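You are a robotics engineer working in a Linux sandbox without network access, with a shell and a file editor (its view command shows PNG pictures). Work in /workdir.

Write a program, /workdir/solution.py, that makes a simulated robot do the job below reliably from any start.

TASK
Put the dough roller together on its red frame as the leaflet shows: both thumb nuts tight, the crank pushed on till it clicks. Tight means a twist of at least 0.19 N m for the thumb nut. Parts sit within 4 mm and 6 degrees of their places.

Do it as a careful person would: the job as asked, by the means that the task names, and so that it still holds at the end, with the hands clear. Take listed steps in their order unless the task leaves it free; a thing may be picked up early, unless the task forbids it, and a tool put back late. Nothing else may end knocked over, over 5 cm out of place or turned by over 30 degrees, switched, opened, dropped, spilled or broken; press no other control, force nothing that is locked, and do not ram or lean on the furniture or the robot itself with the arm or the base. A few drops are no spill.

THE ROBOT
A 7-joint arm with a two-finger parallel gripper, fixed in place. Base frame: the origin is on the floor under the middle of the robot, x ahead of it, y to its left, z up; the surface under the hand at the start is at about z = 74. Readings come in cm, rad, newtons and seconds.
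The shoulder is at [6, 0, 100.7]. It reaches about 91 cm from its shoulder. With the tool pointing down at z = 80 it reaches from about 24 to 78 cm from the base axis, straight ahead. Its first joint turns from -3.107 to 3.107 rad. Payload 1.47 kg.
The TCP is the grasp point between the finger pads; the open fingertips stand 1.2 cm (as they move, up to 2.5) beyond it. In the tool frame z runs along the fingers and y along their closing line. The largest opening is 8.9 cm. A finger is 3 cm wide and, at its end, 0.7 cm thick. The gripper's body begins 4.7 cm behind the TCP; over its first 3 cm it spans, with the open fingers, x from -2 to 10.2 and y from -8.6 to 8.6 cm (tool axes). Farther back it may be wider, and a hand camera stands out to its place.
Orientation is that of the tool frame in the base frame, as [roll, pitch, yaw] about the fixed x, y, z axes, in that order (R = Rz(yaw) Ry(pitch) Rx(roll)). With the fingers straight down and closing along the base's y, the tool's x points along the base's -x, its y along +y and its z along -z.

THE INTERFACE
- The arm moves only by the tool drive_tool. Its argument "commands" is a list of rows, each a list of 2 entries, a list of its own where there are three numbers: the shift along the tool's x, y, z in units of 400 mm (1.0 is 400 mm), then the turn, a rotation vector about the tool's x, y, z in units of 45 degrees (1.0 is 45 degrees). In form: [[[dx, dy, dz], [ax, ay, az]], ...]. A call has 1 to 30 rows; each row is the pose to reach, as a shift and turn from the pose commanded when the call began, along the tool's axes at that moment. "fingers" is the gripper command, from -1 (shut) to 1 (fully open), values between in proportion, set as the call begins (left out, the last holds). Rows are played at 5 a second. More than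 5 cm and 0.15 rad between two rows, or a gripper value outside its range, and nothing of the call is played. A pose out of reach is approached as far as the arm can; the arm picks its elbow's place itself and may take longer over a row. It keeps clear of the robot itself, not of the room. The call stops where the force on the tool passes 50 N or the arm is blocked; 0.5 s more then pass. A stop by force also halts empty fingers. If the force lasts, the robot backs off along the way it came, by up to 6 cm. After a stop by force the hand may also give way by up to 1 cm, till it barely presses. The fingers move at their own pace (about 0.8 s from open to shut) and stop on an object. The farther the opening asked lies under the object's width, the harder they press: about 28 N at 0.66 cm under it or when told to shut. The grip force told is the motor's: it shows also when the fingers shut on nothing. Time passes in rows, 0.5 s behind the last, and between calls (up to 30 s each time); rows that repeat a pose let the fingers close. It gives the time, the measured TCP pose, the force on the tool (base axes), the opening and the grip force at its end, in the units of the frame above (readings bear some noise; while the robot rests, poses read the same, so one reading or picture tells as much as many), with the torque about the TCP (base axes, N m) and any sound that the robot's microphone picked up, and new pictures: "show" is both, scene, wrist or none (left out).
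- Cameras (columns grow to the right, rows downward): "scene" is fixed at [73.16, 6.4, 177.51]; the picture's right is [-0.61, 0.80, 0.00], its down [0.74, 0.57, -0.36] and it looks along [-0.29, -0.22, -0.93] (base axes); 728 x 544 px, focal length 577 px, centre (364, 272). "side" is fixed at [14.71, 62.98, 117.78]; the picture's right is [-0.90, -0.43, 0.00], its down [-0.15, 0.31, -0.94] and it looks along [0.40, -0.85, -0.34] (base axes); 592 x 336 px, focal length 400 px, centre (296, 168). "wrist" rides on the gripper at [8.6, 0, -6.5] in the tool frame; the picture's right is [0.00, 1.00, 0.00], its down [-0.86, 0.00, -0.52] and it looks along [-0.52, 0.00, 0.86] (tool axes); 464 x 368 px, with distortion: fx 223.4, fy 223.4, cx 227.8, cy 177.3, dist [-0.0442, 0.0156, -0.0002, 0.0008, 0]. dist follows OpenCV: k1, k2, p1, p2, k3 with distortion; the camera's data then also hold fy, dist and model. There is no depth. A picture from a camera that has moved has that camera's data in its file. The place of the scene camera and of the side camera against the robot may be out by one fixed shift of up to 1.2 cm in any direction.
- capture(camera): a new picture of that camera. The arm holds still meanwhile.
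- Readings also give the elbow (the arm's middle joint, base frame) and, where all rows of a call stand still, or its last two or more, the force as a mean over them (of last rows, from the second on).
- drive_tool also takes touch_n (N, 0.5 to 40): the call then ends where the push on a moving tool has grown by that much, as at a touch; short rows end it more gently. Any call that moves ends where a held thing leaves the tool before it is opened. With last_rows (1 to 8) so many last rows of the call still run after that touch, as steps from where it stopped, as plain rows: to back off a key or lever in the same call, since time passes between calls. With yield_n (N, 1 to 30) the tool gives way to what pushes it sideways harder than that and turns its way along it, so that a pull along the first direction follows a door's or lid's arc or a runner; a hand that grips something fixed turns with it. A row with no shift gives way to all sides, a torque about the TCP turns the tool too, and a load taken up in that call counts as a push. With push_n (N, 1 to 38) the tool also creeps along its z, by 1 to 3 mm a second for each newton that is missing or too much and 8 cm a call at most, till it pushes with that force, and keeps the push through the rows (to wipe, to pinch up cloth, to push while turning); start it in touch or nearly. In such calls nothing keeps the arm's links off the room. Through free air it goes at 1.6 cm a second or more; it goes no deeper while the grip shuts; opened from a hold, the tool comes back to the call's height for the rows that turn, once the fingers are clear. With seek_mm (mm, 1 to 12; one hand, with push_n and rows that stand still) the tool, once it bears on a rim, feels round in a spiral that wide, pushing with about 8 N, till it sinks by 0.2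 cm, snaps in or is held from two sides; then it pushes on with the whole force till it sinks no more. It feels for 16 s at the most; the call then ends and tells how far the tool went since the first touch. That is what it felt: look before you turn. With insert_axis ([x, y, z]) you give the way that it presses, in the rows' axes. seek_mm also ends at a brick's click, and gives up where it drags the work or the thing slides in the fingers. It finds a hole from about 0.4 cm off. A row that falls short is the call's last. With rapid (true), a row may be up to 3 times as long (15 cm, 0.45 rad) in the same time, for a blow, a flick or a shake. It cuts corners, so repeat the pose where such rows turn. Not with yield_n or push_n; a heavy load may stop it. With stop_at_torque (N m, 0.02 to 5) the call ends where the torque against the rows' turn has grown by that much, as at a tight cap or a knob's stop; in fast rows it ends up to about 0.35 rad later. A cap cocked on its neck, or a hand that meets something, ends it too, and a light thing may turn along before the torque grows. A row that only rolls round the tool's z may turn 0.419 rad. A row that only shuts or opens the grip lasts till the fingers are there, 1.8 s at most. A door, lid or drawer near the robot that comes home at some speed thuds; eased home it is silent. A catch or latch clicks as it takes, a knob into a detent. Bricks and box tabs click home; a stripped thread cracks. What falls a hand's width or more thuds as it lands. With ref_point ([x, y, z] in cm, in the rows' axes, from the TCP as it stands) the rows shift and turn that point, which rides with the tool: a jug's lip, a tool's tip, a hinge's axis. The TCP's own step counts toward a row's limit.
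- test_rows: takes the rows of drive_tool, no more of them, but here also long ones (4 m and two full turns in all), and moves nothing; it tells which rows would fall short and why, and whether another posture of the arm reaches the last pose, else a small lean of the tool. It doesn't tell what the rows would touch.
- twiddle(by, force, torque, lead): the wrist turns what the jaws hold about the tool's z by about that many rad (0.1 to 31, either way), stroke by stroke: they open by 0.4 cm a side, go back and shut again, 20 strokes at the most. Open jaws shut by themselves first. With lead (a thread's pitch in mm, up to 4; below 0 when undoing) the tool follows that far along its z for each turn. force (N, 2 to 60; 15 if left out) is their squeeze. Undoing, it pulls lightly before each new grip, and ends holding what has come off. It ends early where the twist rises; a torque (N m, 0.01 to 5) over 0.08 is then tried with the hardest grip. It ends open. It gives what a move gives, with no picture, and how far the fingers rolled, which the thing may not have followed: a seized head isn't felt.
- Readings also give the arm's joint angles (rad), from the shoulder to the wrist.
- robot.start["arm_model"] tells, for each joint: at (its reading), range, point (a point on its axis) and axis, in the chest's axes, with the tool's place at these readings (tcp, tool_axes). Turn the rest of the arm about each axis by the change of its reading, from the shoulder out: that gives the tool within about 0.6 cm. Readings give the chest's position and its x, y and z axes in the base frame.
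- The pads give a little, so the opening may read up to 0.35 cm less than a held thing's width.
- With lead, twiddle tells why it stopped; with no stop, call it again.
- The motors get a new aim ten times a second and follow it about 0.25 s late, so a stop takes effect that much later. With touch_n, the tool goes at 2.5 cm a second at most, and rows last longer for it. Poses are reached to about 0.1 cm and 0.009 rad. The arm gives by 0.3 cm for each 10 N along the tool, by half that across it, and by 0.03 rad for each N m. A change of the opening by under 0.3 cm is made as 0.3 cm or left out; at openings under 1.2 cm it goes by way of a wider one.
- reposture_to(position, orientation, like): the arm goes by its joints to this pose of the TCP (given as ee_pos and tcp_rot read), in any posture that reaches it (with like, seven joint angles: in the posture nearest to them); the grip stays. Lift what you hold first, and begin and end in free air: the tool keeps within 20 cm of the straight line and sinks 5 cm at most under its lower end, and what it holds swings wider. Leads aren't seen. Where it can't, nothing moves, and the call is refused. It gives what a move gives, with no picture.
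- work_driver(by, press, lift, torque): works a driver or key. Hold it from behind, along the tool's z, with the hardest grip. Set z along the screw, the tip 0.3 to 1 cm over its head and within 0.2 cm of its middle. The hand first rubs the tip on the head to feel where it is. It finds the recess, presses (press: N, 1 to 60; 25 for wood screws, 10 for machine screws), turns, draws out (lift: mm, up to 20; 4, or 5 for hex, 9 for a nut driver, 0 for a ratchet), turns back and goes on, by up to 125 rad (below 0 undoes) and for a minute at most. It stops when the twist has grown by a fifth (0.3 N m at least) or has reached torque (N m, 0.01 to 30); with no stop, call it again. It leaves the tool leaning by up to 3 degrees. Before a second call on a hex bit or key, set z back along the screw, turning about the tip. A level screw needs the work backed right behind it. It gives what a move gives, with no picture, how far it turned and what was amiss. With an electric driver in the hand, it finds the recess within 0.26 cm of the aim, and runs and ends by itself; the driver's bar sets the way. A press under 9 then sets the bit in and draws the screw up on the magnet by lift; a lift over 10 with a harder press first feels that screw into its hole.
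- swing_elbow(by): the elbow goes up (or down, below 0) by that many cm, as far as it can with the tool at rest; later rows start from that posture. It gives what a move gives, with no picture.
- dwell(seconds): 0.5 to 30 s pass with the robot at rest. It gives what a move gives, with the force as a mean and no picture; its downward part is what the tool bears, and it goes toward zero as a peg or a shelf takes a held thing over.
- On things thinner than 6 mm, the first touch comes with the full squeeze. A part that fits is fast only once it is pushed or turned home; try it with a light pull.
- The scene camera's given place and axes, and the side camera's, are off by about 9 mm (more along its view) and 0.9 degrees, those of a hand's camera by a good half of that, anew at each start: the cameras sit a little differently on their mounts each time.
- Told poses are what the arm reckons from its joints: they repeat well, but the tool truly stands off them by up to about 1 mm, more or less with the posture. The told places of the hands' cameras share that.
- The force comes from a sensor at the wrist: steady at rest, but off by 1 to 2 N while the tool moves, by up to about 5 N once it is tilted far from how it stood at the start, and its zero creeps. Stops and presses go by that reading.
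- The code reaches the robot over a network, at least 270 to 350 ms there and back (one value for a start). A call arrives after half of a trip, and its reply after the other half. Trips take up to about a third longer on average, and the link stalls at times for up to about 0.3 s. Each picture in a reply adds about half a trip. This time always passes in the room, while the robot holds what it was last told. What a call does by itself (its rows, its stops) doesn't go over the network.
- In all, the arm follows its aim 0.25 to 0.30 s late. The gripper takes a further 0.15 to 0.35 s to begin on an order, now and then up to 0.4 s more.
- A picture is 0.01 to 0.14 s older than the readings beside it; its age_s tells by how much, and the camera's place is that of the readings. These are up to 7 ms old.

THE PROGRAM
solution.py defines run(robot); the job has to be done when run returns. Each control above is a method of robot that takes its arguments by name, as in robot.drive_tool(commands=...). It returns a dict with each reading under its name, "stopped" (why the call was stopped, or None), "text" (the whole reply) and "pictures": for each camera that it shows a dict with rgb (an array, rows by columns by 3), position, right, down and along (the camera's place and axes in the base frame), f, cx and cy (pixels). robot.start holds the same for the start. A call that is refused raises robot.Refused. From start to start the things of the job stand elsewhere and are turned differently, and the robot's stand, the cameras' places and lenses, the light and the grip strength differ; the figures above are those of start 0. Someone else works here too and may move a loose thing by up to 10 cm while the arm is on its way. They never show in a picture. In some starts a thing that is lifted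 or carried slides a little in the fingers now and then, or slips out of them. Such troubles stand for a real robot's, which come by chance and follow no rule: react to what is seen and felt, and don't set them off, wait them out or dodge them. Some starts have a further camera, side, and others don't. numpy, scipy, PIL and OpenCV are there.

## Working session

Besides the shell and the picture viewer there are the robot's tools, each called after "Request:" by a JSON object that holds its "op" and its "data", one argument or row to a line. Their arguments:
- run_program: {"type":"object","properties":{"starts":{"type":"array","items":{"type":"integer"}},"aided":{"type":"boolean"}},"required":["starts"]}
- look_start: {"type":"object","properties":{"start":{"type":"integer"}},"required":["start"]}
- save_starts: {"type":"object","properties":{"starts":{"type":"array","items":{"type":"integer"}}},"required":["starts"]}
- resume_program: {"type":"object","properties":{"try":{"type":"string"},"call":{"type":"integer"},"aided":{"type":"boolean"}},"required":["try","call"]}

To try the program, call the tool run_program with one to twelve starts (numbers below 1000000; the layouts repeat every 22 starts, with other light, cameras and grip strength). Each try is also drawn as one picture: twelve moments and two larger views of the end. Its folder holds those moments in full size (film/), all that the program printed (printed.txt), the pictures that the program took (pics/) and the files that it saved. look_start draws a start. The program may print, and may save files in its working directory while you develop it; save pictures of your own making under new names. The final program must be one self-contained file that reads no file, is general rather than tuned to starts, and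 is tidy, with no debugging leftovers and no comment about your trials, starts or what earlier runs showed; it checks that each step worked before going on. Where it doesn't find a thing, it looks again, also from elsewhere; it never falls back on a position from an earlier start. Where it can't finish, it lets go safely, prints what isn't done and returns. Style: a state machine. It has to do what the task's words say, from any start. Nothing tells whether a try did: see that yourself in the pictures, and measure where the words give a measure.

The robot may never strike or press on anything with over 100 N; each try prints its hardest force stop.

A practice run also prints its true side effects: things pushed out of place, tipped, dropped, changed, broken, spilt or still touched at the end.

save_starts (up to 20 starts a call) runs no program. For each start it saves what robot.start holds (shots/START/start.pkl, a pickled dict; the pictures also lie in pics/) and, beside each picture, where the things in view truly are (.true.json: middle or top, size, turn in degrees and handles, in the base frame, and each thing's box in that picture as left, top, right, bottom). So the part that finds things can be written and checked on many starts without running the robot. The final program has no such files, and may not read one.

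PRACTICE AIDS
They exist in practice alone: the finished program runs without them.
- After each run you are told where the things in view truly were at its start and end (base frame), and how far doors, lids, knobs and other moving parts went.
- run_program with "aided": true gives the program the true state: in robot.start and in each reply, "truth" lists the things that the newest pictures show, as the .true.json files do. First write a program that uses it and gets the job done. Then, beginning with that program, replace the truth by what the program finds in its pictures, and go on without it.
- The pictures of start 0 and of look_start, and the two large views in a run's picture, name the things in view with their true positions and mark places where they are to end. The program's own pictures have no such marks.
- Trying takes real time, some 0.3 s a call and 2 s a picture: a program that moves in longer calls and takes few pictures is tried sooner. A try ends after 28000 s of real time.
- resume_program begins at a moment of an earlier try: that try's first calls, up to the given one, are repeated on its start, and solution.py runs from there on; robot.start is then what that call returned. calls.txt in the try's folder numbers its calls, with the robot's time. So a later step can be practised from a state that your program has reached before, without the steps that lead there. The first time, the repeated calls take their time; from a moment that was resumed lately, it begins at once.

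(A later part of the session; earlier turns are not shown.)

```bash
cd /workdir; for s in 0 2 5 16; do echo == $s; cut -c1-130 runs/014_start$s/out.txt | grep -v "^  frame\|^  took" | awk '/feed board #/{p=1} p||/felt|find|see |setback|lost/'; done
```

```text
== 0
  felt [-0.06  0.04  1.64] F [-1.17 -0.34  5.71] None 
feed board # 55 t 195.4 fit [ -1.  60.  82. 174.  -0.   0.] 6.5
setback: the part has left the fingers
  lost at [15.3 11.9 18.6] # 61
  find feed boar [([71.6, -1.6, 74.0], 0, np.float64(0.79)), ([64.7, -0.7, 74.0], 0, np.float64(0.22))]
  find feed boar [([71.5, -1.6, 74.0], 0, np.float64(0.9)), ([74.4, -2.0, 74.0], 0, np.float64(0.27))]
feed board # 66 t 224.0 fit [ -1.  60.  82. 173.   0.   0.] 6.5
  hold [-0.    0.13  0.03] [ 0.2 -0.1  0. ] sure 0.68 w 5.0
  hold [-0.01 -0.02 -0.02] [ 0.2 -0.   0. ] sure 0.68 w 5.0
  hooked 28.0 [ 0.08 -0.    0.16] F [ 0.8 -0.9 -0.6] None
  seated [-0.03  0.05  0.5 ] [  4.2 -15.5   1.2] sure 0.77
  nudged 0.14 to [-8.26  3.47 10.01] F [-1.  -0.1  0.4] stopped in row 13: the force o
  seated [0.09 0.   0.05] [-0.8  0.3 -0. ] sure 1.00
feed board # 85 t 270.9 fit [-22.  65.  82. 219.   0.   0.] 6.0
  hold [ 0.19  0.13 -0.11] [ 0.1  0.1 -0.1] sure 0.77 w 5.0
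  hold [ 0.01  0.02 -0.03] [ 0.1 -0.1 -0.1] sure 0.81 w 5.0
  hooked 27.5 [-0.08 -0.06  0.22] F [-1.5  2.7  2.1] None
  seated [ 0.04 -0.1   0.1 ] [ 0.  -0.5 -0.7] sure 1.13
crank # 99 t 304.8 move [-25.  71.  83. 213.   0.   0.] 3.4
  hold [ 0.29 -0.03 -0.07] [-0.1  2.1  0.4] sure 1.17 w 1.93
crank # 109 t 328.7 fit [-22.  65.  83. 222.   0.   0.] 3.2
  hold [-0.11  0.15  0.05] [ 0.  -0.9  0.1] sure 0.98 w 1.8
  slid [-0.   -0.13  0.07] [ 0.  -1.5  0. ] snap
  seated [ 0.   -0.18 -0.02] [ 0.2 -0.9  0. ] sure 1.04
The dough roller is put together.
== 2
feed board # 43 t 153.1 fit [-27.  33.  82. 228.  -0.  -0.] 6.5
setback: the part has left the fingers
  lost at [-15.5 -14.5   3.9] # 48
  find feed boar [([40.1, -12.8, 74.0], 0, np.float64(0.86)), ([37.3, -13.9, 74.0], 0, np.float64(0.31))]
  find feed boar [([40.1, -12.8, 74.0], 0, np.float64(0.91)), ([42.7, -11.9, 74.0], 0, np.float64(0.31))]
feed board # 53 t 179.4 fit [-27.  33.  82. 227.   0.   0.] 6.5
  hold [-0.13  0.05 -0.01] [ 0.1 -0.4  0. ] sure 0.63 w 5.0
  hold [-0.01  0.    0.03] [0.1 0.1 0. ] sure 0.66 w 5.0
  hooked 28.0 [ 0.01 -0.    0.09] F [-0.2 -2.6 -0.5] None
  seated [0.02 0.07 0.01] [-0.2 -0.4 -0.3] sure 0.72
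feed board # 67 t 214.2 fit [ 10.  64.  82. 261.   0.   0.] 6.5
  hold [ 0.04 -0.01 -0.11] [-0.1 -2.2  0.3] sure 0.77 w 5.0
  hold [-0.    0.01 -0.01] [-0.1  0.1 -0.1] sure 0.77 w 5.0
  hooked 29.5 [-0.03  0.08  0.  ] F [0.6 1.1 0.2] None
  seated [-0.14  0.1  -0.04] [ 1.7 -0.1 -0.5] sure 0.19
setback: the feed board is not on its seat
  find feed boar [([66.2, 3.1, 74.0], 0, np.float64(0.22)), ([68.3, 0.8, 74.0], 0, np.float64(0.17))]
  find feed boar [([65.6, -1.2, 74.0], 0, np.float64(0.2)), ([50.0, -11.8, 74.0], 0, np.float64(0.2))]
  find feed boar [([54.9, -11.6, 74.0], 0, np.float64(0.27)), ([68.8, -4.2, 74.0], 0, np.float64(0.23))]
  find feed boar [([55.9, -12.1, 74.0], 0, np.float64(0.29)), ([55.2, -15.1, 74.0], 0, 0.0)]
  find feed boar [([51.8, -8.9, 74.0], 0, np.float64(0.22)), ([48.7, -7.9, 74.0], 0, 0.0)]
  find feed boar [([22.6, 1.7, 74.0], 0, np.float64(0.16)), ([22.6, -15.8, 74.0], 0, np.float64(0.14))]
  find feed boar [([68.2, 41.4, 74.0], 0, np.float64(0.22)), ([65.0, 41.3, 74.0], 0, np.float64(0.2))]
  find feed boar [([58.3, 28.3, 74.0], 0, np.float64(0.19)), ([55.0, 40.8, 74.0], 0, np.float64(0.1))]
  find feed boar [([23.0, 18.9, 74.0], 0, np.float64(0.19)), ([45.1, 41.4, 74.0], 0, np.float64(0.09))]
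  find feed boar [([22.3, 31.2, 74.0], 0, np.float64(0.13)), ([47.0, 13.7, 74.0], 0, np.float64(0.09))]
  find feed boar [([52.6, -27.1, 74.0], 0, np.float64(0.25)), ([61.6, -42.3, 74.0], 0, np.float64(0.1))]
  find feed boar [([53.7, -25.9, 74.0], 0, np.float64(0.22)), ([55.0, -23.0, 74.0], 0, 0.0)]
  find feed boar [([31.5, -55.4, 74.0], 0, np.float64(0.2)), ([41.3, -31.3, 74.0], 0, np.float64(0.17))]
  find feed boar [([22.0, -33.2, 74.0], 0, np.float64(0.16)), ([41.3, -23.2, 74.0], 0, np.float64(0.14))]
setback: the feed board is not to be seen
  find feed boar [([65.9, 5.9, 74.0], 0, np.float64(0.21)), ([68.6, 3.4, 74.0], 0, np.float64(0.17))]
  find feed boar [([51.3, -11.8, 74.0], 0, np.float64(0.24)), ([49.7, -9.4, 74.0], 0, 0.0)]
  find feed boar [([66.1, 1.7, 74.0], 0, np.float64(0.25)), ([68.8, -0.9, 74.0], 0, np.float64(0.19))]
  find feed boar [([55.6, -12.0, 74.0], 0, np.float64(0.3)), ([55.5, -14.9, 74.0], 0, 0.0)]
  find feed boar [([51.8, -8.9, 74.0], 0, np.float64(0.23)), ([48.4, -8.6, 74.0], 0, np.float64(0.18))]
  find feed boar [([17.6, -20.2, 74.0], 0, np.float64(0.26)), ([22.7, 1.9, 74.0], 0, np.float64(0.17))]
  find feed boar [([68.2, 41.4, 74.0], 0, np.float64(0.22)), ([65.1, 41.4, 74.0], 0, np.float64(0.2))]
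  find feed boar [([58.2, 28.1, 74.0], 0, np.float64(0.2)), ([55.0, 40.9, 74.0], 0, np.float64(0.1))]
  find feed boar [([57.6, 27.7, 74.0], 0, np.float64(0.18)), ([45.0, 41.4, 74.0], 0, np.float64(0.09))]
  find feed boar [([22.3, 31.3, 74.0], 0, np.float64(0.13)), ([47.1, 13.7, 74.0], 0, np.float64(0.09))]
  find feed boar [([64.9, -40.8, 74.0], 0, np.float64(0.14)), ([62.3, -38.8, 74.0], 0, np.float64(0.12))]
  find feed boar [([53.8, -25.8, 74.0], 0, np.float64(0.17)), ([55.2, -23.0, 74.0], 0, 0.0)]
  find feed boar [([44.7, -22.2, 74.0], 0, np.float64(0.19)), ([39.4, -38.5, 74.0], 0, np.float64(0.14))]
  find feed boar [([43.0, -21.4, 74.0], 0, np.float64(0.12)), ([41.0, -23.6, 74.0], 0, np.float64(0.12))]
setback: the feed board is not to be seen
  find feed boar [([68.6, 7.3, 74.0], 0, np.float64(0.13)), ([73.3, 1.3, 74.0], 0, np.float64(0.12))]
  find feed boar [([65.6, 4.6, 74.0], 0, np.float64(0.19)), ([65.6, -0.6, 74.0], 0, np.float64(0.19))]
  find feed boar [([66.1, 5.9, 74.0], 0, np.float64(0.19)), ([66.1, 2.5, 74.0], 0, np.float64(0.19))]
  find feed boar [([66.4, -3.3, 74.0], 0, np.float64(0.16)), ([54.4, -10.8, 74.0], 0, 0.0)]
  find feed boar [([23.0, -0.8, 74.0], 0, np.float64(0.22)), ([48.4, -8.4, 74.0], 0, 0.0)]
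  find feed boar [([22.7, 6.0, 74.0], 0, np.float64(0.17)), ([22.7, 1.8, 74.0], 0, np.float64(0.16))]
  find feed boar [([68.1, 41.4, 74.0], 0, np.float64(0.21)), ([65.2, 41.4, 74.0], 0, np.float64(0.2))]
  find feed boar [([58.3, 28.4, 74.0], 0, np.float64(0.21)), ([71.0, 26.0, 74.0], 0, np.float64(0.18))]
  find feed boar [([57.6, 27.7, 74.0], 0, np.float64(0.19)), ([45.0, 41.4, 74.0], 0, np.float64(0.1))]
  find feed boar [([22.3, 31.3, 74.0], 0, np.float64(0.13)), ([47.0, 12.9, 74.0], 0, np.float64(0.06))]
  find feed boar [([57.8, -37.0, 74.0], 0, np.float64(0.15)), ([65.2, -40.8, 74.0], 0, np.float64(0.14))]
  find feed boar [([72.3, -55.4, 74.0], 0, np.float64(0.15)), ([81.0, -55.3, 74.0], 0, np.float64(0.15))]
  find feed boar [([25.6, -55.4, 74.0], 0, np.float64(0.2)), ([47.8, -38.0, 74.0], 0, np.float64(0.1))]
  find feed boar [([22.0, -27.4, 74.0], 0, np.float64(0.13)), ([28.6, -26.4, 74.0], 0, np.float64(0.12))]
setback: the feed board is not to be seen
Not done: feed board, crank
== 5
  see top block moved 0.09 sure 0.48
  find top block [([58.8, -28.9, 74.0], 0, np.float64(0.57)), ([59.4, -30.2, 74.0], 0, np.float64(0.07))]
  felt [-0.02  0.02  1.65] F [ 0.13 -0.79  6.34] None 
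  see brass bea moved 0.39 sure 1.71
  see top block moved 1.05 sure 0.18
  find top block [([59.4, -27.2, 74.0], 0, np.float64(1.37)), ([61.1, -29.0, 74.0], 0, np.float64(0.3))]
feed board # 53 t 196.2 move [ -3.  68.  82. 222.   0.   0.] 6.5
  hold [0.12 0.12 0.04] [ 0.1 -0.1 -0.1] sure 0.97 w 5.0
feed board # 63 t 223.2 fit [-29.  50.  82. 130.  -0.   0.] 6.0
  hold [0.01 0.07 0.07] [-0.   0.   0.1] sure 0.71 w 5.0
  hold [-0.   -0.01  0.  ] [-0.  -0.1 -0.1] sure 0.70 w 5.0
  hooked 28.5 [0.01 0.08 0.14] F [ 0.  -2.4  0.8] None
  seated [-0.02  0.05 -0.  ] [ 0.   0.2 -0.1] sure 0.86
feed board # 76 t 256.9 fit [-10.  68.  82. 106.   0.   0.] 6.0
  hold [ 0.25 -0.18 -0.01] [0.1 0.1 0.1] sure 0.80 w 5.0
  hold [-0.   -0.04 -0.02] [ 0. -0.  0.] sure 0.81 w 5.0
  hooked 29.0 [-0.04 -0.07  0.06] F [-0.2 -0.2  0. ] None
  seated [ 0.06 -0.01 -0.  ] [-0.3 -1.2 -0.2] sure 1.19
crank # 90 t 290.3 move [-23.  71.  83. 211.   0.   0.] 3.4
  hold [ 0.2  -0.07  0.38] [ 0.   5.5 -0.1] sure 1.24 w 1.91
crank # 100 t 313.5 fit [-22.  69.  83. 176.   0.   0.] 3.2
  hold [ 0.03  0.2  -0.  ] [-0.1  0.3 -0.2] sure 1.00 w 1.8
  slid [-0.06 -0.18  0.04] [-0.1 -1.1 -0.2] snap
  seated [ 0.01 -0.25  0.  ] [ 0.  -0.6  0. ] sure 1.00
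The dough roller is put together.
== 16
  find brass bea [([15.0, 81.1, 74.0], 0, np.float64(0.37)), ([67.5, 4.0, 74.0], 0, np.float64(0.09))]
  find brass bea [([66.8, 3.4, 74.0], 0, np.float64(0.92)), ([68.5, 3.4, 74.0], 0, np.float64(0.15))]
feed board # 44 t 152.7 move [ 49.  73.  83. 152.   4.  -2.] 6.5
  hold [0.3  0.23 0.01] [-0.   0.1  0. ] sure 1.00 w 4.99
feed board # 55 t 183.7 fit [ 64.  47.  82. 131.   0.   0.] 6.5
  hold [-0.02  0.11  0.06] [ 0.  -0.2 -0. ] sure 0.70 w 4.99
  hold [ 0.08 -0.   -0.08] [ 0.1 -0.6 -0.1] sure 0.73 w 4.99
  hooked 29.0 [-0.02  0.08  0.11] F [ 0.6 -1.6 -0.4] None
  seated [0.   0.03 0.03] [ 0.2  0.6 -0.2] sure 0.78
feed board # 69 t 217.9 fit [  9.  67.  82. 195.  -0.  -0.] 6.5
  hold [ 0.24  0.08 -0.07] [-0.  0.  0.] sure 0.71 w 4.99
  hold [-0.   -0.01 -0.01] [0.1 0.1 0. ] sure 0.75 w 4.99
  hooked 29.5 [ 0.05 -0.06  0.03] F [0. 2. 0.] None
  seated [0.02 0.01 0.03] [-0.1 -0.8  0.5] sure 1.18
crank # 83 t 251.6 move [ 30.  74.  83. 181.   8.   0.] 2.8
  hold [0.22 0.05 0.4 ] [-0.1  6.   0.2] sure 1.16 w 1.91
crank # 93 t 277.7 fit [ 29.  70.  83. 177.   0.   0.] 3.2
  hold [ 0.02  0.11 -0.09] [-0.1  0.7  0. ] sure 1.13 w 1.8
  slid [ 0.14 -0.13  0.12] [ 0.5 -0.7  1.6] snap
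  seated [ 0.   -0.17 -0.01] [ 0.1 -0.7  0.1] sure 0.96
The dough roller is put together.
```

```bash
cd /workdir; wc -l src/*.py tmp/*.py; cat tmp/build.sh; cat tmp/d3.py; cat tmp/rec.py; ls runs | tail -20
```

```text
   184 src/a_geometry.py
   227 src/b_models.py
   281 src/c_vision.py
   175 src/d_motion.py
   141 src/e_world.py
   171 src/f_survey.py
   228 src/g_grasp.py
   215 src/h_fitting.py
   130 src/i_job.py
    86 tmp/ba.py
    10 tmp/d1.py
    20 tmp/d2.py
    14 tmp/d3.py
    18 tmp/d4.py
    11 tmp/dm.py
    54 tmp/e1.py
   142 tmp/e2.py
    79 tmp/e3.py
    17 tmp/e4.py
     6 tmp/ed.py
    24 tmp/fr.py
    15 tmp/fr2.py
    42 tmp/kin.py
    22 tmp/lay.py
     8 tmp/lf.py
    12 tmp/lg.py
    84 tmp/lib0.py
    13 tmp/mont.py
    35 tmp/off.py
    14 tmp/ov.py
    61 tmp/pa.py
    46 tmp/rec.py
    18 tmp/st.py
     8 tmp/t1.py
    12 tmp/t10.py
     9 tmp/t11.py
     5 tmp/t12.py
    18 tmp/t13.py
    29 tmp/t2.py
    23 tmp/t3.py
    21 tmp/t4.py
    17 tmp/t5.py
    12 tmp/t6.py
    15 tmp/t7.py
     3 tmp/t8.py
    15 tmp/t9.py
  2790 total
#!/bin/bash
# usage: build.sh devrun.py
cd /workdir
(for f in src/*.py; do cat $f; echo; echo; done; cat tmp/rec.py $1) > solution.py
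python3 -c "import ast;ast.parse(open('solution.py').read())"
VERBOSE=False
def prepare(job): return job.survey
def run(robot):
    import sys
    robot=Recorder(robot); np.set_printoptions(suppress=True)
    out=sys.stdout; sys.stdout=open('out.txt','w',buffering=1)
    try:
        job=Job(robot); job.run(prepare(job))
    except Exception:
        traceback.print_exc(file=sys.stdout); traceback.print_exc(limit=-1,file=out)
    finally:
        sys.stdout=out
        print('done',sum(s.done for s in job.steps),'setbacks',[l.strip()[9:50] for l in open('out.txt') if l.startswith('setback')])
        robot.save(); dump_debug()


# ---- development only
import pickle, time, traceback
class Watchdog(Exception): pass
LIMIT=[420,2100]
class Recorder:
    def __init__(s, robot):
        s._r=robot; s.start=robot.start; s.Refused=robot.Refused; s.log=[]; s.t0=time.time(); s.alarm()
    def __getattr__(s, name):
        def call(**kw):
            if len(s.log)>=LIMIT[0] or time.time()-s.t0>LIMIT[1]: raise Watchdog('limit')
            t=time.time(); r=getattr(s._r,name)(**kw); s.log.append((name,kw,r,time.time()-t))
            if VERBOSE:
                o={k:v for k,v in kw.items() if k!='commands'}
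                extra={k:v for k,v in r.items() if k not in ('stopped','text','t','ee_pos','tcp_rot','contact_force','torque','opening','grasp_force','joint angles','elbow',"joints allow a turn about the tool's z of",'chest position','chest axes','pictures','truth','taken','mean force') and not k.startswith('stopped in')}
                print(f"  #{len(s.log)+BASE}",name[:5],len(kw.get('commands',[])),o,'->',r.get('t'),r.get('ee_pos'),'F',r.get('contact_force'),'w',r.get('opening'),(r.get('stopped') or '')[:70],extra or '')
            return r
        return call
    def alarm(s):
        import signal
        def ring(*a): raise Watchdog('alarm')
        try: signal.signal(signal.SIGALRM,ring); signal.alarm(LIMIT[1]+60)
        except Exception as e: print('no alarm',e)
    def calls(s): return BASE+sum(l[0]!='capture' for l in s.log)
    def keep(s,job):
        b=job.bench
        pickle.dump(dict(call=s.calls(),frame=b.frame,leaflet=b.leaflet,rest=b.rest,mounts=b.arm.mounts,aim=b.arm.aim,shoulder=b.arm.shoulder,
            parts=[(p.pose,p.fitted,p.last_seen,p.tumbled) for p in b.parts],steps=[(t.done,t.seat,None) for t in job.steps]),open(f'state{sum(t.done for t in job.steps):02d}_{s.calls()}.pkl','wb'))
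    def save(s):
        pickle.dump((s.start,s.log),open('log.pkl','wb')); print('real',round(time.time()-s.t0),'in calls',round(sum(l[3] for l in s.log)))
VERBOSE=True; BASE=0
DEBUG=[]
def dump_debug():
    for i,(p,bodies) in enumerate(DEBUG[:150]):
        sc=2; im=cv2.resize((255*(np.clip(p.rgb[...,::-1],0,255)/255)**.75).astype('u1'),None,fx=sc,fy=sc,interpolation=cv2.INTER_CUBIC)
        for k,(sh,T) in enumerate(bodies):
            _,px,_,_=p.edge_samples(sh,T,[b for b in bodies if b[1] is not T])
            for u,v in (px+.5)*sc-.5: cv2.circle(im,(int(round(u)),int(round(v))),0 if k else 1,(255,255,0) if k else (0,255,0),-1)
        cv2.imwrite(f'dbg{i:03d}.jpg',im)
def restore(job,path):
    global BASE
    d=pickle.load(open(path,'rb')); b=job.bench; BASE=d['call']
    b.frame,b.leaflet,b.rest=d['frame'],d['leaflet'],d['rest']; b.arm.mounts.update(d['mounts']); b.arm.aim=d['aim']; b.arm.shoulder=d['shoulder']
    for p,v in zip(b.parts,d['parts']): p.pose,p.fitted,p.last_seen,p.tumbled=v
    for t,(done,seat,k) in zip(job.steps,d['steps']): t.done,t.seat=done,seat
010_start16
010_start19
010_start21
010_start3
011_start0
011_start1
011_start16
011_start21
012_start0
012_start1
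012_start2
012_start4
013_start0
013_start16
013_start2
013_start5
014_start0
014_start16
014_start2
014_start5
```

```bash
cd /workdir; cat src/a_geometry.py src/b_models.py
```

```text
"""Assembles the dough roller on its red frame. Lengths are in cm, angles in rad, forces in N."""
import copy
import itertools

import cv2
import numpy as np
from scipy import ndimage
from scipy.spatial.transform import Rotation

TABLE = 74.0
X, Y, Z = np.eye(3)
DEG = np.pi / 180


# ---------------------------------------------------------------- poses (4 x 4 matrices)

def pose(position=(0, 0, 0), turn=(0, 0, 0)):
    """The pose with this position and this rotation vector."""
    T = np.eye(4)
    T[:3, :3] = cv2.Rodrigues(np.array(turn, float))[0]
    T[:3, 3] = position
    return T


def flat(x, y, yaw, z=TABLE):
    return pose((x, y, z), (0, 0, yaw))


def inverse(T):
    U = np.eye(4)
    U[:3, :3] = T[:3, :3].T
    U[:3, 3] = -U[:3, :3] @ T[:3, 3]
    return U


def apply(T, points):
    return np.asarray(points, float) @ T[:3, :3].T + T[:3, 3]


def shifted(T, by):
    return pose(by) @ T


def raised(T, height):
    return shifted(T, Z * height)


def at_height(T, z):
    return raised(T, z - T[2, 3])


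def turn_of(T):
    return Rotation.from_matrix(T[:3, :3]).as_rotvec()


def yaw_of(T):
    return np.arctan2(T[1, 0], T[0, 0])


def wrap(angle, period=2 * np.pi):
    return (angle + period / 2) % period - period / 2


def norm(v):
    return np.linalg.norm(v, axis=-1)


def span(low, high, step):
    return np.arange(low, high + step / 2, step)


def apart(A, B):
    return norm(A[:3, 3] - B[:3, 3])


def between(A, B, share):
    D = inverse(A) @ B
    return A @ pose(D[:3, 3] * share, turn_of(D) * share)


# ---------------------------------------------------------------- shapes

class Shape:
    """A body of boxes and axis-parallel cylinders, with sample points on its sharp edges."""

    def __init__(self, step=0.25):
        self.step = step
        self.lo, self.hi, self.round = np.zeros((0, 3)), np.zeros((0, 3)), np.zeros(0, int)
        self.points, self.tangents = np.zeros((0, 3)), np.zeros((0, 3))
        self.limbs = []

    def solid(self, x, y, z, round_about=-1):
        span = np.sort([x, y, z])
        self.lo, self.hi = np.vstack([self.lo, span[:, 0]]), np.vstack([self.hi, span[:, 1]])
        self.round = np.append(self.round, round_about)
        return span

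    def samples(self, length):
        n = max(1, round(length / self.step))
        return (np.arange(n) + 0.5) / n

    def line(self, a, b):
        a, b = np.array(a, float), np.array(b, float)
        share = self.samples(norm(b - a))
        self.points = np.vstack([self.points, a + np.outer(share, b - a)])
        self.tangents = np.vstack([self.tangents, np.tile((b - a) / norm(b - a), (len(share), 1))])

    def arc(self, axis, centre, radius, start=0.0, end=2 * np.pi):
        u, v = np.eye(3)[(axis + 1) % 3], np.eye(3)[(axis + 2) % 3]
        angle = start + (end - start) * self.samples(max(radius, 1.5 * self.step) * (end - start))[:, None]
        self.points = np.vstack([self.points, centre + radius * (np.cos(angle) * u + np.sin(angle) * v)])
        self.tangents = np.vstack([self.tangents, np.cos(angle) * v - np.sin(angle) * u])

    def box(self, x, y, z):
        span = self.solid(x, y, z)
        for axis in range(3):
            for i, j in itertools.product((0, 1), repeat=2):
                a = np.zeros(3)
                a[(axis + 1) % 3], a[(axis + 2) % 3] = span[(axis + 1) % 3, i], span[(axis + 2) % 3, j]
                self.line(a + np.eye(3)[axis] * span[axis, 0], a + np.eye(3)[axis] * span[axis, 1])

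    def rod(self, axis, centre, radius, ends, rims=(True, True)):
        """A cylinder; `centre` holds its two other coordinates in x, y, z order."""
        span = [(c - radius, c + radius) for c in centre]
        span.insert(axis, ends)
        self.solid(*span, round_about=axis)
        a, b = (np.insert(np.array(centre, float), axis, end) for end in ends)
        for end, rim in zip((a, b), rims):
            if rim:
                self.arc(axis, end, radius)
        self.limbs.append((a + np.outer(self.samples(norm(b - a)), b - a), np.eye(3)[axis], radius))

    def finish(self):
        """Drops the edge samples that lie where two solids join smoothly."""
        u = np.cross(self.tangents, np.eye(3)[np.argmin(abs(self.tangents), axis=1)])
        v = np.cross(self.tangents, u)
        filled = sum((self.distance(self.points + 0.02 * (i * u + j * v)) < 0).astype(int)
                     for i in (-1, 1) for j in (-1, 1))
        keep = (filled < 4) & ((filled != 2) | (abs(self.tangents).max(axis=1) < 1 - 1e-9))
        self.points, self.tangents = self.points[keep], self.tangents[keep]
        return self

    def distance(self, points):
        """Signed distance of points to the body."""
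        half = (self.hi - self.lo) / 2
        d = points[:, None] - (self.hi + self.lo) / 2
        q = abs(d) - half
        for k in np.flatnonzero(self.round >= 0):
            i, j = (self.round[k] + 1) % 3, (self.round[k] + 2) % 3
            q[:, k, i], q[:, k, j] = np.hypot(d[:, k, i], d[:, k, j]) - half[k, i], -1e3
        return (norm(np.maximum(q, 0)) + np.minimum(q.max(axis=2), 0)).min(axis=1)

    def hides(self, points, eye, grow=-0.03):
        """Whether the body, grown by `grow`, stands between the eye and each point."""
        ray = eye - points
        ray = np.where(abs(ray) < 1e-9, 1e-9, ray)[:, None]
        a, b = (self.lo - grow - points[:, None]) / ray, (self.hi + grow - points[:, None]) / ray
        near, far = np.maximum(np.minimum(a, b).max(axis=2), 0), np.minimum(np.maximum(a, b).min(axis=2), 1)
        for k in np.flatnonzero((self.round >= 0) & (near < far).any(axis=0)):
            across = np.arange(3) != self.round[k]
            radius = (self.hi[k] - self.lo[k])[across][0] / 2 + grow
            o, r = (points - (self.hi[k] + self.lo[k]) / 2)[:, across], ray[:, 0, across]
            mid = -(o * r).sum(axis=1) / (r * r).sum(axis=1)
            half = np.sqrt(np.maximum(radius ** 2 - norm(o + mid[:, None] * r) ** 2, 0)) / norm(r)
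            near[:, k], far[:, k] = np.maximum(near[:, k], mid - half), np.minimum(far[:, k], mid + half)
        return (near < far).any(axis=1)

    def outline(self, eye):
        """All edge samples for an eye at this place, the cylinders' limbs included."""
        points, tangents = [self.points], [self.tangents]
        for centres, axis, radius in self.limbs:
            to_eye = eye - centres[0]
            to_eye -= axis * (to_eye @ axis)
            cos = min(radius / max(norm(to_eye), 1e-6), 1.0)
            u = to_eye / max(norm(to_eye), 1e-6)
            for side in (-1, 1):
                points.append(centres + radius * (cos * u + side * np.sqrt(1 - cos ** 2) * np.cross(axis, u)))
                tangents.append(np.tile(axis, (len(centres), 1)))
        return np.vstack(points), np.vstack(tangents)

    def seen_from(self, eye):
        points, tangents = self.outline(eye)
        keep = ~self.hides(points, eye)
        return points[keep], tangents[keep]
# ---------------------------------------------------------------- the things of the job
# The frame's x runs from its label to its back and its y along the rollers, toward the gears.

FORK_Y, FORK_FLOOR, POST_TOP, STUD_X, STUD_TOP = 6.6, 5.2, 12.9, 1.98, 14.6
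PEG_X, PEG_Y, PEG_FOOT, PEG_HEAD = 4.4, 3.5, 7.38, 8.1
LOWER_AXLE, UPPER_AXLE, AXLE_END, AXLE_SAG = 7.0, 10.5, 9.9, 0.07
HUB_LENGTH, CRANK_ARM = 1.85, 4.45
LEAFLET_WIDTH, LEAFLET_LENGTH, LEAFLET_SLOPE = 42.0, 30.0, 62 * DEG


def frame_shape():
    s = Shape(0.5)
    s.box((-7.2, 7.2), (-8, 8), (0, 0.65))
    for v in (-1, 1):
        y = (v * (FORK_Y - 0.58), v * (FORK_Y + 0.58))
        s.box((-1.2, 1.2), (v * 8, v * 10.2), (0, 0.22))
        s.box((-1.26, 1.26), y, (0.65, FORK_FLOOR))
        for u in (-1, 1):
            s.box((u * 1.26, u * 2.69), y, (0.65, POST_TOP))
            radius, top = (0.37, POST_TOP + 0.7) if u == v else (0.4, STUD_TOP - 0.1)
            s.rod(2, (u * STUD_X, v * FORK_Y), radius, (POST_TOP, top), (False, True))
            s.rod(2, (u * PEG_X, v * PEG_Y), 0.68, (0.65, PEG_FOOT))
            s.rod(2, (u * PEG_X, v * PEG_Y), 0.34, (PEG_HEAD - 0.1, PEG_HEAD + 0.1), (False, True))
    return s.finish()


def block_shape(height, saddle_below, saddle_above):
    """An H-shaped block whose grooves ride on a fork's posts, with half-round saddles for the axles."""
    s, r = Shape(0.15), 0.53
    s.solid((-r, r), (-0.95, 0.95), (r * saddle_below, height - r * saddle_above))
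    for u in (-1, 1):
        s.solid((u * r, u * 1.2), (-0.95, 0.95), (0, height))
        for v in (-1, 1):
            s.solid((u * 1.1, u * 1.6), (v * 0.645, v * 0.95), (0, height))
            for x, y in ((1.2, 0.645), (1.6, 0.645), (1.6, 0.95)):
                s.line((u * x, v * y, 0), (u * x, v * y, height))
        for z, saddle, start in ((0, saddle_below, -np.pi / 2), (height, saddle_above, np.pi / 2)):
            half = [(r * saddle, 0.95), (1.6, 0.95), (1.6, 0.645), (1.2, 0.645)]
            corners = [(u * x, y, z) for x, y in half] + [(u * x, -y, z) for x, y in half[::-1]]
            for a, b in zip(corners, corners[1:] + corners[:int(saddle)]):
                s.line(a, b)
            if saddle:
                s.arc(1, (0, u * 0.95, z), r, start, start + np.pi)
    return s


def slab_shape(width, length, holes, bore):
    s = Shape(0.3)
    s.solid((-width / 2, width / 2), (-length / 2, length / 2), (0, 1))
    corners = [(u * width / 2, v * length / 2, 1) for u, v in ((1, 1), (-1, 1), (-1, -1), (1, -1))]
    for a, b in zip(corners, corners[1:] + corners[:1]):
        s.line(a, b)
    s.step = 0.12
    for x, y in holes:
        s.arc(2, (x, y, 1), bore)
    return s


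def roller_shape(axle_end):
    s = Shape(0.3)
    s.rod(1, (0, 0), 1.6, (-5.4, 5.4))
    s.rod(1, (0, 0), 0.49, (-axle_end, -5.4), (True, False))
    s.rod(1, (0, 0), 0.49, (5.4, 7.9), (False, False))
    s.rod(1, (0, 0), 1.78, (7.9, 8.8))
    return s


def nut_shape():
    s = Shape(0.15)
    s.rod(2, (0, 0), 1.3, (0.42, 1.5))
    s.arc(2, (0, 0, 1.5), 0.42)
    s.arc(2, (0, 0, 0), 0.42)
    s.rod(2, (0, 0), 0.8, (0, 0.42), (True, False))
    return s


def crank_shape():
    """The hub's back is at the origin, its bore opens along y and the arm runs along x."""
    s = Shape(0.15)
    s.rod(1, (0, 0), 0.9, (0, HUB_LENGTH))
    s.arc(1, (0, HUB_LENGTH, 0), 0.5)
    s.solid((0, CRANK_ARM + 0.6), (0, 0.48), (-0.55, 0.55))
    for y, z in itertools.product((0, 0.48), (-0.55, 0.55)):
        s.line((0.8, y, z), (CRANK_ARM, y, z))
    s.rod(1, (CRANK_ARM, 0), 0.85, (-3.22, -0.15), (True, False))
    return s


def box_shape(x, y, z, step=1.0):
    s = Shape(step)
    s.box(x, y, z)
    return s


def leaflet_shape():
    """The sheet alone; its x runs up the slope from the middle of its lower edge."""
    s, w = Shape(1.0), LEAFLET_WIDTH / 2
    s.solid((0, LEAFLET_LENGTH), (-w, w), (-0.4, 0))
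    corners = [(0, -w, 0), (0, w, 0), (LEAFLET_LENGTH, w, 0), (LEAFLET_LENGTH, -w, 0)]
    for a, b in zip(corners, corners[1:] + corners[:1]):
        s.line(a, b)
    return s


def ramp(value, low, high):
    return np.clip((value - low) / (high - low), 0, 1)


def tint(name, rgb):
    """How well colours, given against the table's own grey, suit a tint: from 0 to 1."""
    r, g, b = rgb[..., 0], rgb[..., 1], rgb[..., 2]
    level = (r + g + b) / 3 + 0.03
    if name == "red":
        return ramp((r - np.maximum(g, b)) / level, 0.25, 0.6) * ramp((r - g) / (abs(r - b) + 0.01), 0.55, 0.8)
    if name == "yellow":
        return ramp((g - b) / level, 0.2, 0.5) * ramp((r - g) / level, -0.05, 0.05)
    if name == "blue":
        return ramp((b - r) / level, 0.2, 0.6)
    grey = ramp((rgb.max(axis=-1) - rgb.min(axis=-1)) / (level + 0.2), 0.3, 0.17)
    if name == "black":
        return grey * ramp(level, 0.85, 0.55)
    if name == "white":
        return grey * ramp(level, 0.6, 1.3)
    return grey * ramp(level, 0.5, 0.8)


class Kind:
    """A kind of part: its shape, the patch that shows its tint, and the ways in which it can lie.

    It looks the same when turned by `period` about its z, and a plain view of it rates about `clarity`.
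    """

    def __init__(self, name, shape, tint_name, patch, period, clarity, lyings):
        self.name, self.shape, self.tint, self.period, self.clarity = name, shape, tint_name, period, clarity
        self.patch = np.array(list(itertools.product(*(np.linspace(a, b, n) for a, b, n in patch))))
        self.lyings = lyings

    def lying_of(self, T):
        """The way of lying that is nearest to a pose."""
        return min(self.lyings, key=lambda lying: norm(abs(lying.pose[2, :3]) - abs(T[2, :3]))
                   + abs(lying.pose[2, 2] - T[2, 2]) + 0.01 * abs(TABLE + lying.pose[2, 3] - T[2, 3]))


class Lying:
    """A part's pose over a point of the table, the height of its plainest edges and the quarter turns to right it."""

    def __init__(self, position, turn, level, flips=0):
        self.pose, self.level, self.flips = pose(position, np.multiply(turn, DEG)), level, flips


def block_kind(name, tint_name, height, below, above, clarity):
    patch = ((-0.9, 0.9, 5), (-0.6, 0.6, 3), (height - 0.6, height - 0.1, 2))
    lyings = [Lying((0, 0, 0), (0, 0, 0), height), Lying((0, height / 2, 0.95), (90, 0, 0), 1.9, 1),
              Lying((-height / 2, 0, 1.6), (0, 90, 0), 3.2, 1)]
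    if below != above:
        lyings.append(Lying((0, 0, height), (180, 0, 0), height, 2))
    return Kind(name, block_shape(height, below, above), tint_name, patch, np.pi, clarity, lyings)


def roller_kind(name, tint_name, axle_end):
    patch = ((-1.2, 1.2, 7), (8.25, 8.45, 2), (0.3, 1.0, 2))
    lyings = [Lying((0, 0, z), (0, 0, 0), z) for z in (2.4, 1.65)]
    return Kind(name, roller_shape(axle_end), tint_name, patch, 2 * np.pi, 0.38, lyings)


FLAT = [Lying((0, 0, 0), (0, 0, 0), 1.0)]
FRAME = Kind("frame", frame_shape(), "red", ((-5, 6.5, 12), (-7.3, 7.3, 14), (0.65, 0.65, 1)), np.pi, 0.5,
             [Lying((0, 0, 0), (0, 0, 0), 0.65)])
BRASS = block_kind("brass bearing block", "yellow", 1.8, False, True, 0.32)
SPACER = block_kind("spacer block", "white", 3.5, True, True, 0.28)
TOP_BLOCK = block_kind("top block", "black", 2.4, True, False, 0.38)
LONG_ROLLER = roller_kind("long-axled roller", "blue", AXLE_END)
SHORT_ROLLER = roller_kind("short-axled roller", "yellow", AXLE_END - 2)
BOARD = Kind("feed board", slab_shape(5, 10.4, [(0, -PEG_Y), (0, PEG_Y)], 0.42), "white",
             ((-1.9, 1.9, 4), (-4.6, 4.6, 9), (1, 1, 1)), np.pi, 0.7, FLAT)
PLATE = Kind("top plate", slab_shape(5.4, 15.6, itertools.product((-STUD_X, STUD_X), (-FORK_Y, FORK_Y)), 0.45),
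             "steel", ((-2, 2, 4), (-5.5, 5.5, 9), (1, 1, 1)), np.pi, 0.65, FLAT)
NUT = Kind("thumb nut", nut_shape(), "black", ((-0.7, 0.7, 4), (-0.7, 0.7, 4), (1.2, 1.2, 1)), 0.0, 0.62,
           [Lying((0, 0, 0), (0, 0, 0), 1.5), Lying((0, 0.96, 1.3), (90, 0, 0), 1.3, 1),
            Lying((0, 0, 1.5), (180, 0, 0), 1.08, 2)])
CRANK = Kind("crank", crank_shape(), "black", ((CRANK_ARM - 0.4, CRANK_ARM + 0.4, 3), (-2.8, -0.5, 7), (0, 0, 1)),
             2 * np.pi, 0.4, [Lying((0, 0, 0.9), (0, turn, 0), 0.9) for turn in (0, 180)])
LEAFLET = leaflet_shape()
ROLLER_REST = box_shape((-6.3, 6.3), (-5, 5), (0, 1.0))
FENCES = [box_shape((-40, 60), (-70, -56.5), (0, 80), 1e3), box_shape((-20, 25), (41, 90), (0, 4), 1e3),
          box_shape((18, 60), (48, 90), (0, 30), 1e3)]
LABEL = np.array([(-6.0, y, 0.65) for y in np.linspace(-3.8, 3.8, 15)])


# ---------------------------------------------------------------- the hand and the arm

FULL_OPENING = 8.9
WRIST_BACK, WRIST_OFFSET, UPPER_ARM, FOREARM = 24.7, 7.6, 29.77, 35.12
POINTING_DOWN = pose(turn=(0, np.pi, 0))
HAND_SHAPES = {}


def tip_length(opening):
    """How far the fingertips stand beyond the TCP."""
    return np.sqrt(5.5 ** 2 - (opening / 2 - 0.9) ** 2) - 2.99


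def hand_shape(opening):
    opening = round(float(opening), 1)
    if opening not in HAND_SHAPES:
        s, tip, pad = Shape(0.8), tip_length(opening), opening / 2
        widest = min(pad + 5.1, 7.05 + (pad - 2.2) * 0.72)
        for v in (-1, 1):
            s.box((-1.6, 1.6), (v * pad, v * (pad + 0.7)), (tip - 4, tip))
            s.box((-1.3, 1.3), (v * pad, v * (pad + 1.15)), (tip - 3.5, tip - 0.25))
            s.box((-1.2, 1.2), (v * pad, v * (pad + 1.5)), (tip - 3.5, tip - 0.65))
            s.box((-1.6, 1.6), (v * (pad + 0.2), v * (pad + 2.2)), (tip - 6.5, tip - 3.5))
            s.box((-1.2, 1.2), (v * (pad + 2.2), v * (pad + 3.2)), (tip - 8, tip - 4.2))
            s.box((-0.9, 0.9), (v * (pad + 3.2), v * widest), (tip - 10, tip - 5.2))
        s.step = 1.2
        s.box((-2.3, 2.3), (-5.2, 5.2), (-7, -4.7))
        s.box((-3.0, 3.0), (-5.2, 5.2), (-11, -7))
        s.box((-3.9, 3.9), (-5.5, 5.5), (-20, -11))
        s.box((-5.7, -3), (-1.9, 1.9), (-12.6, -7.9))
        s.box((3, 7), (-0.6, 0.6), (-13, -7.4))
        s.fingers = copy.copy(s)
        s.box((7, 10.4), (-1.6, 1.6), (-9.2, -5))
        HAND_SHAPES[opening] = s
    return HAND_SHAPES[opening]


CAMERA_PLACE, CAMERA_LOOK = np.array([8.6, 0, -6.5]), np.array([-0.517, 0, 0.856])
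```

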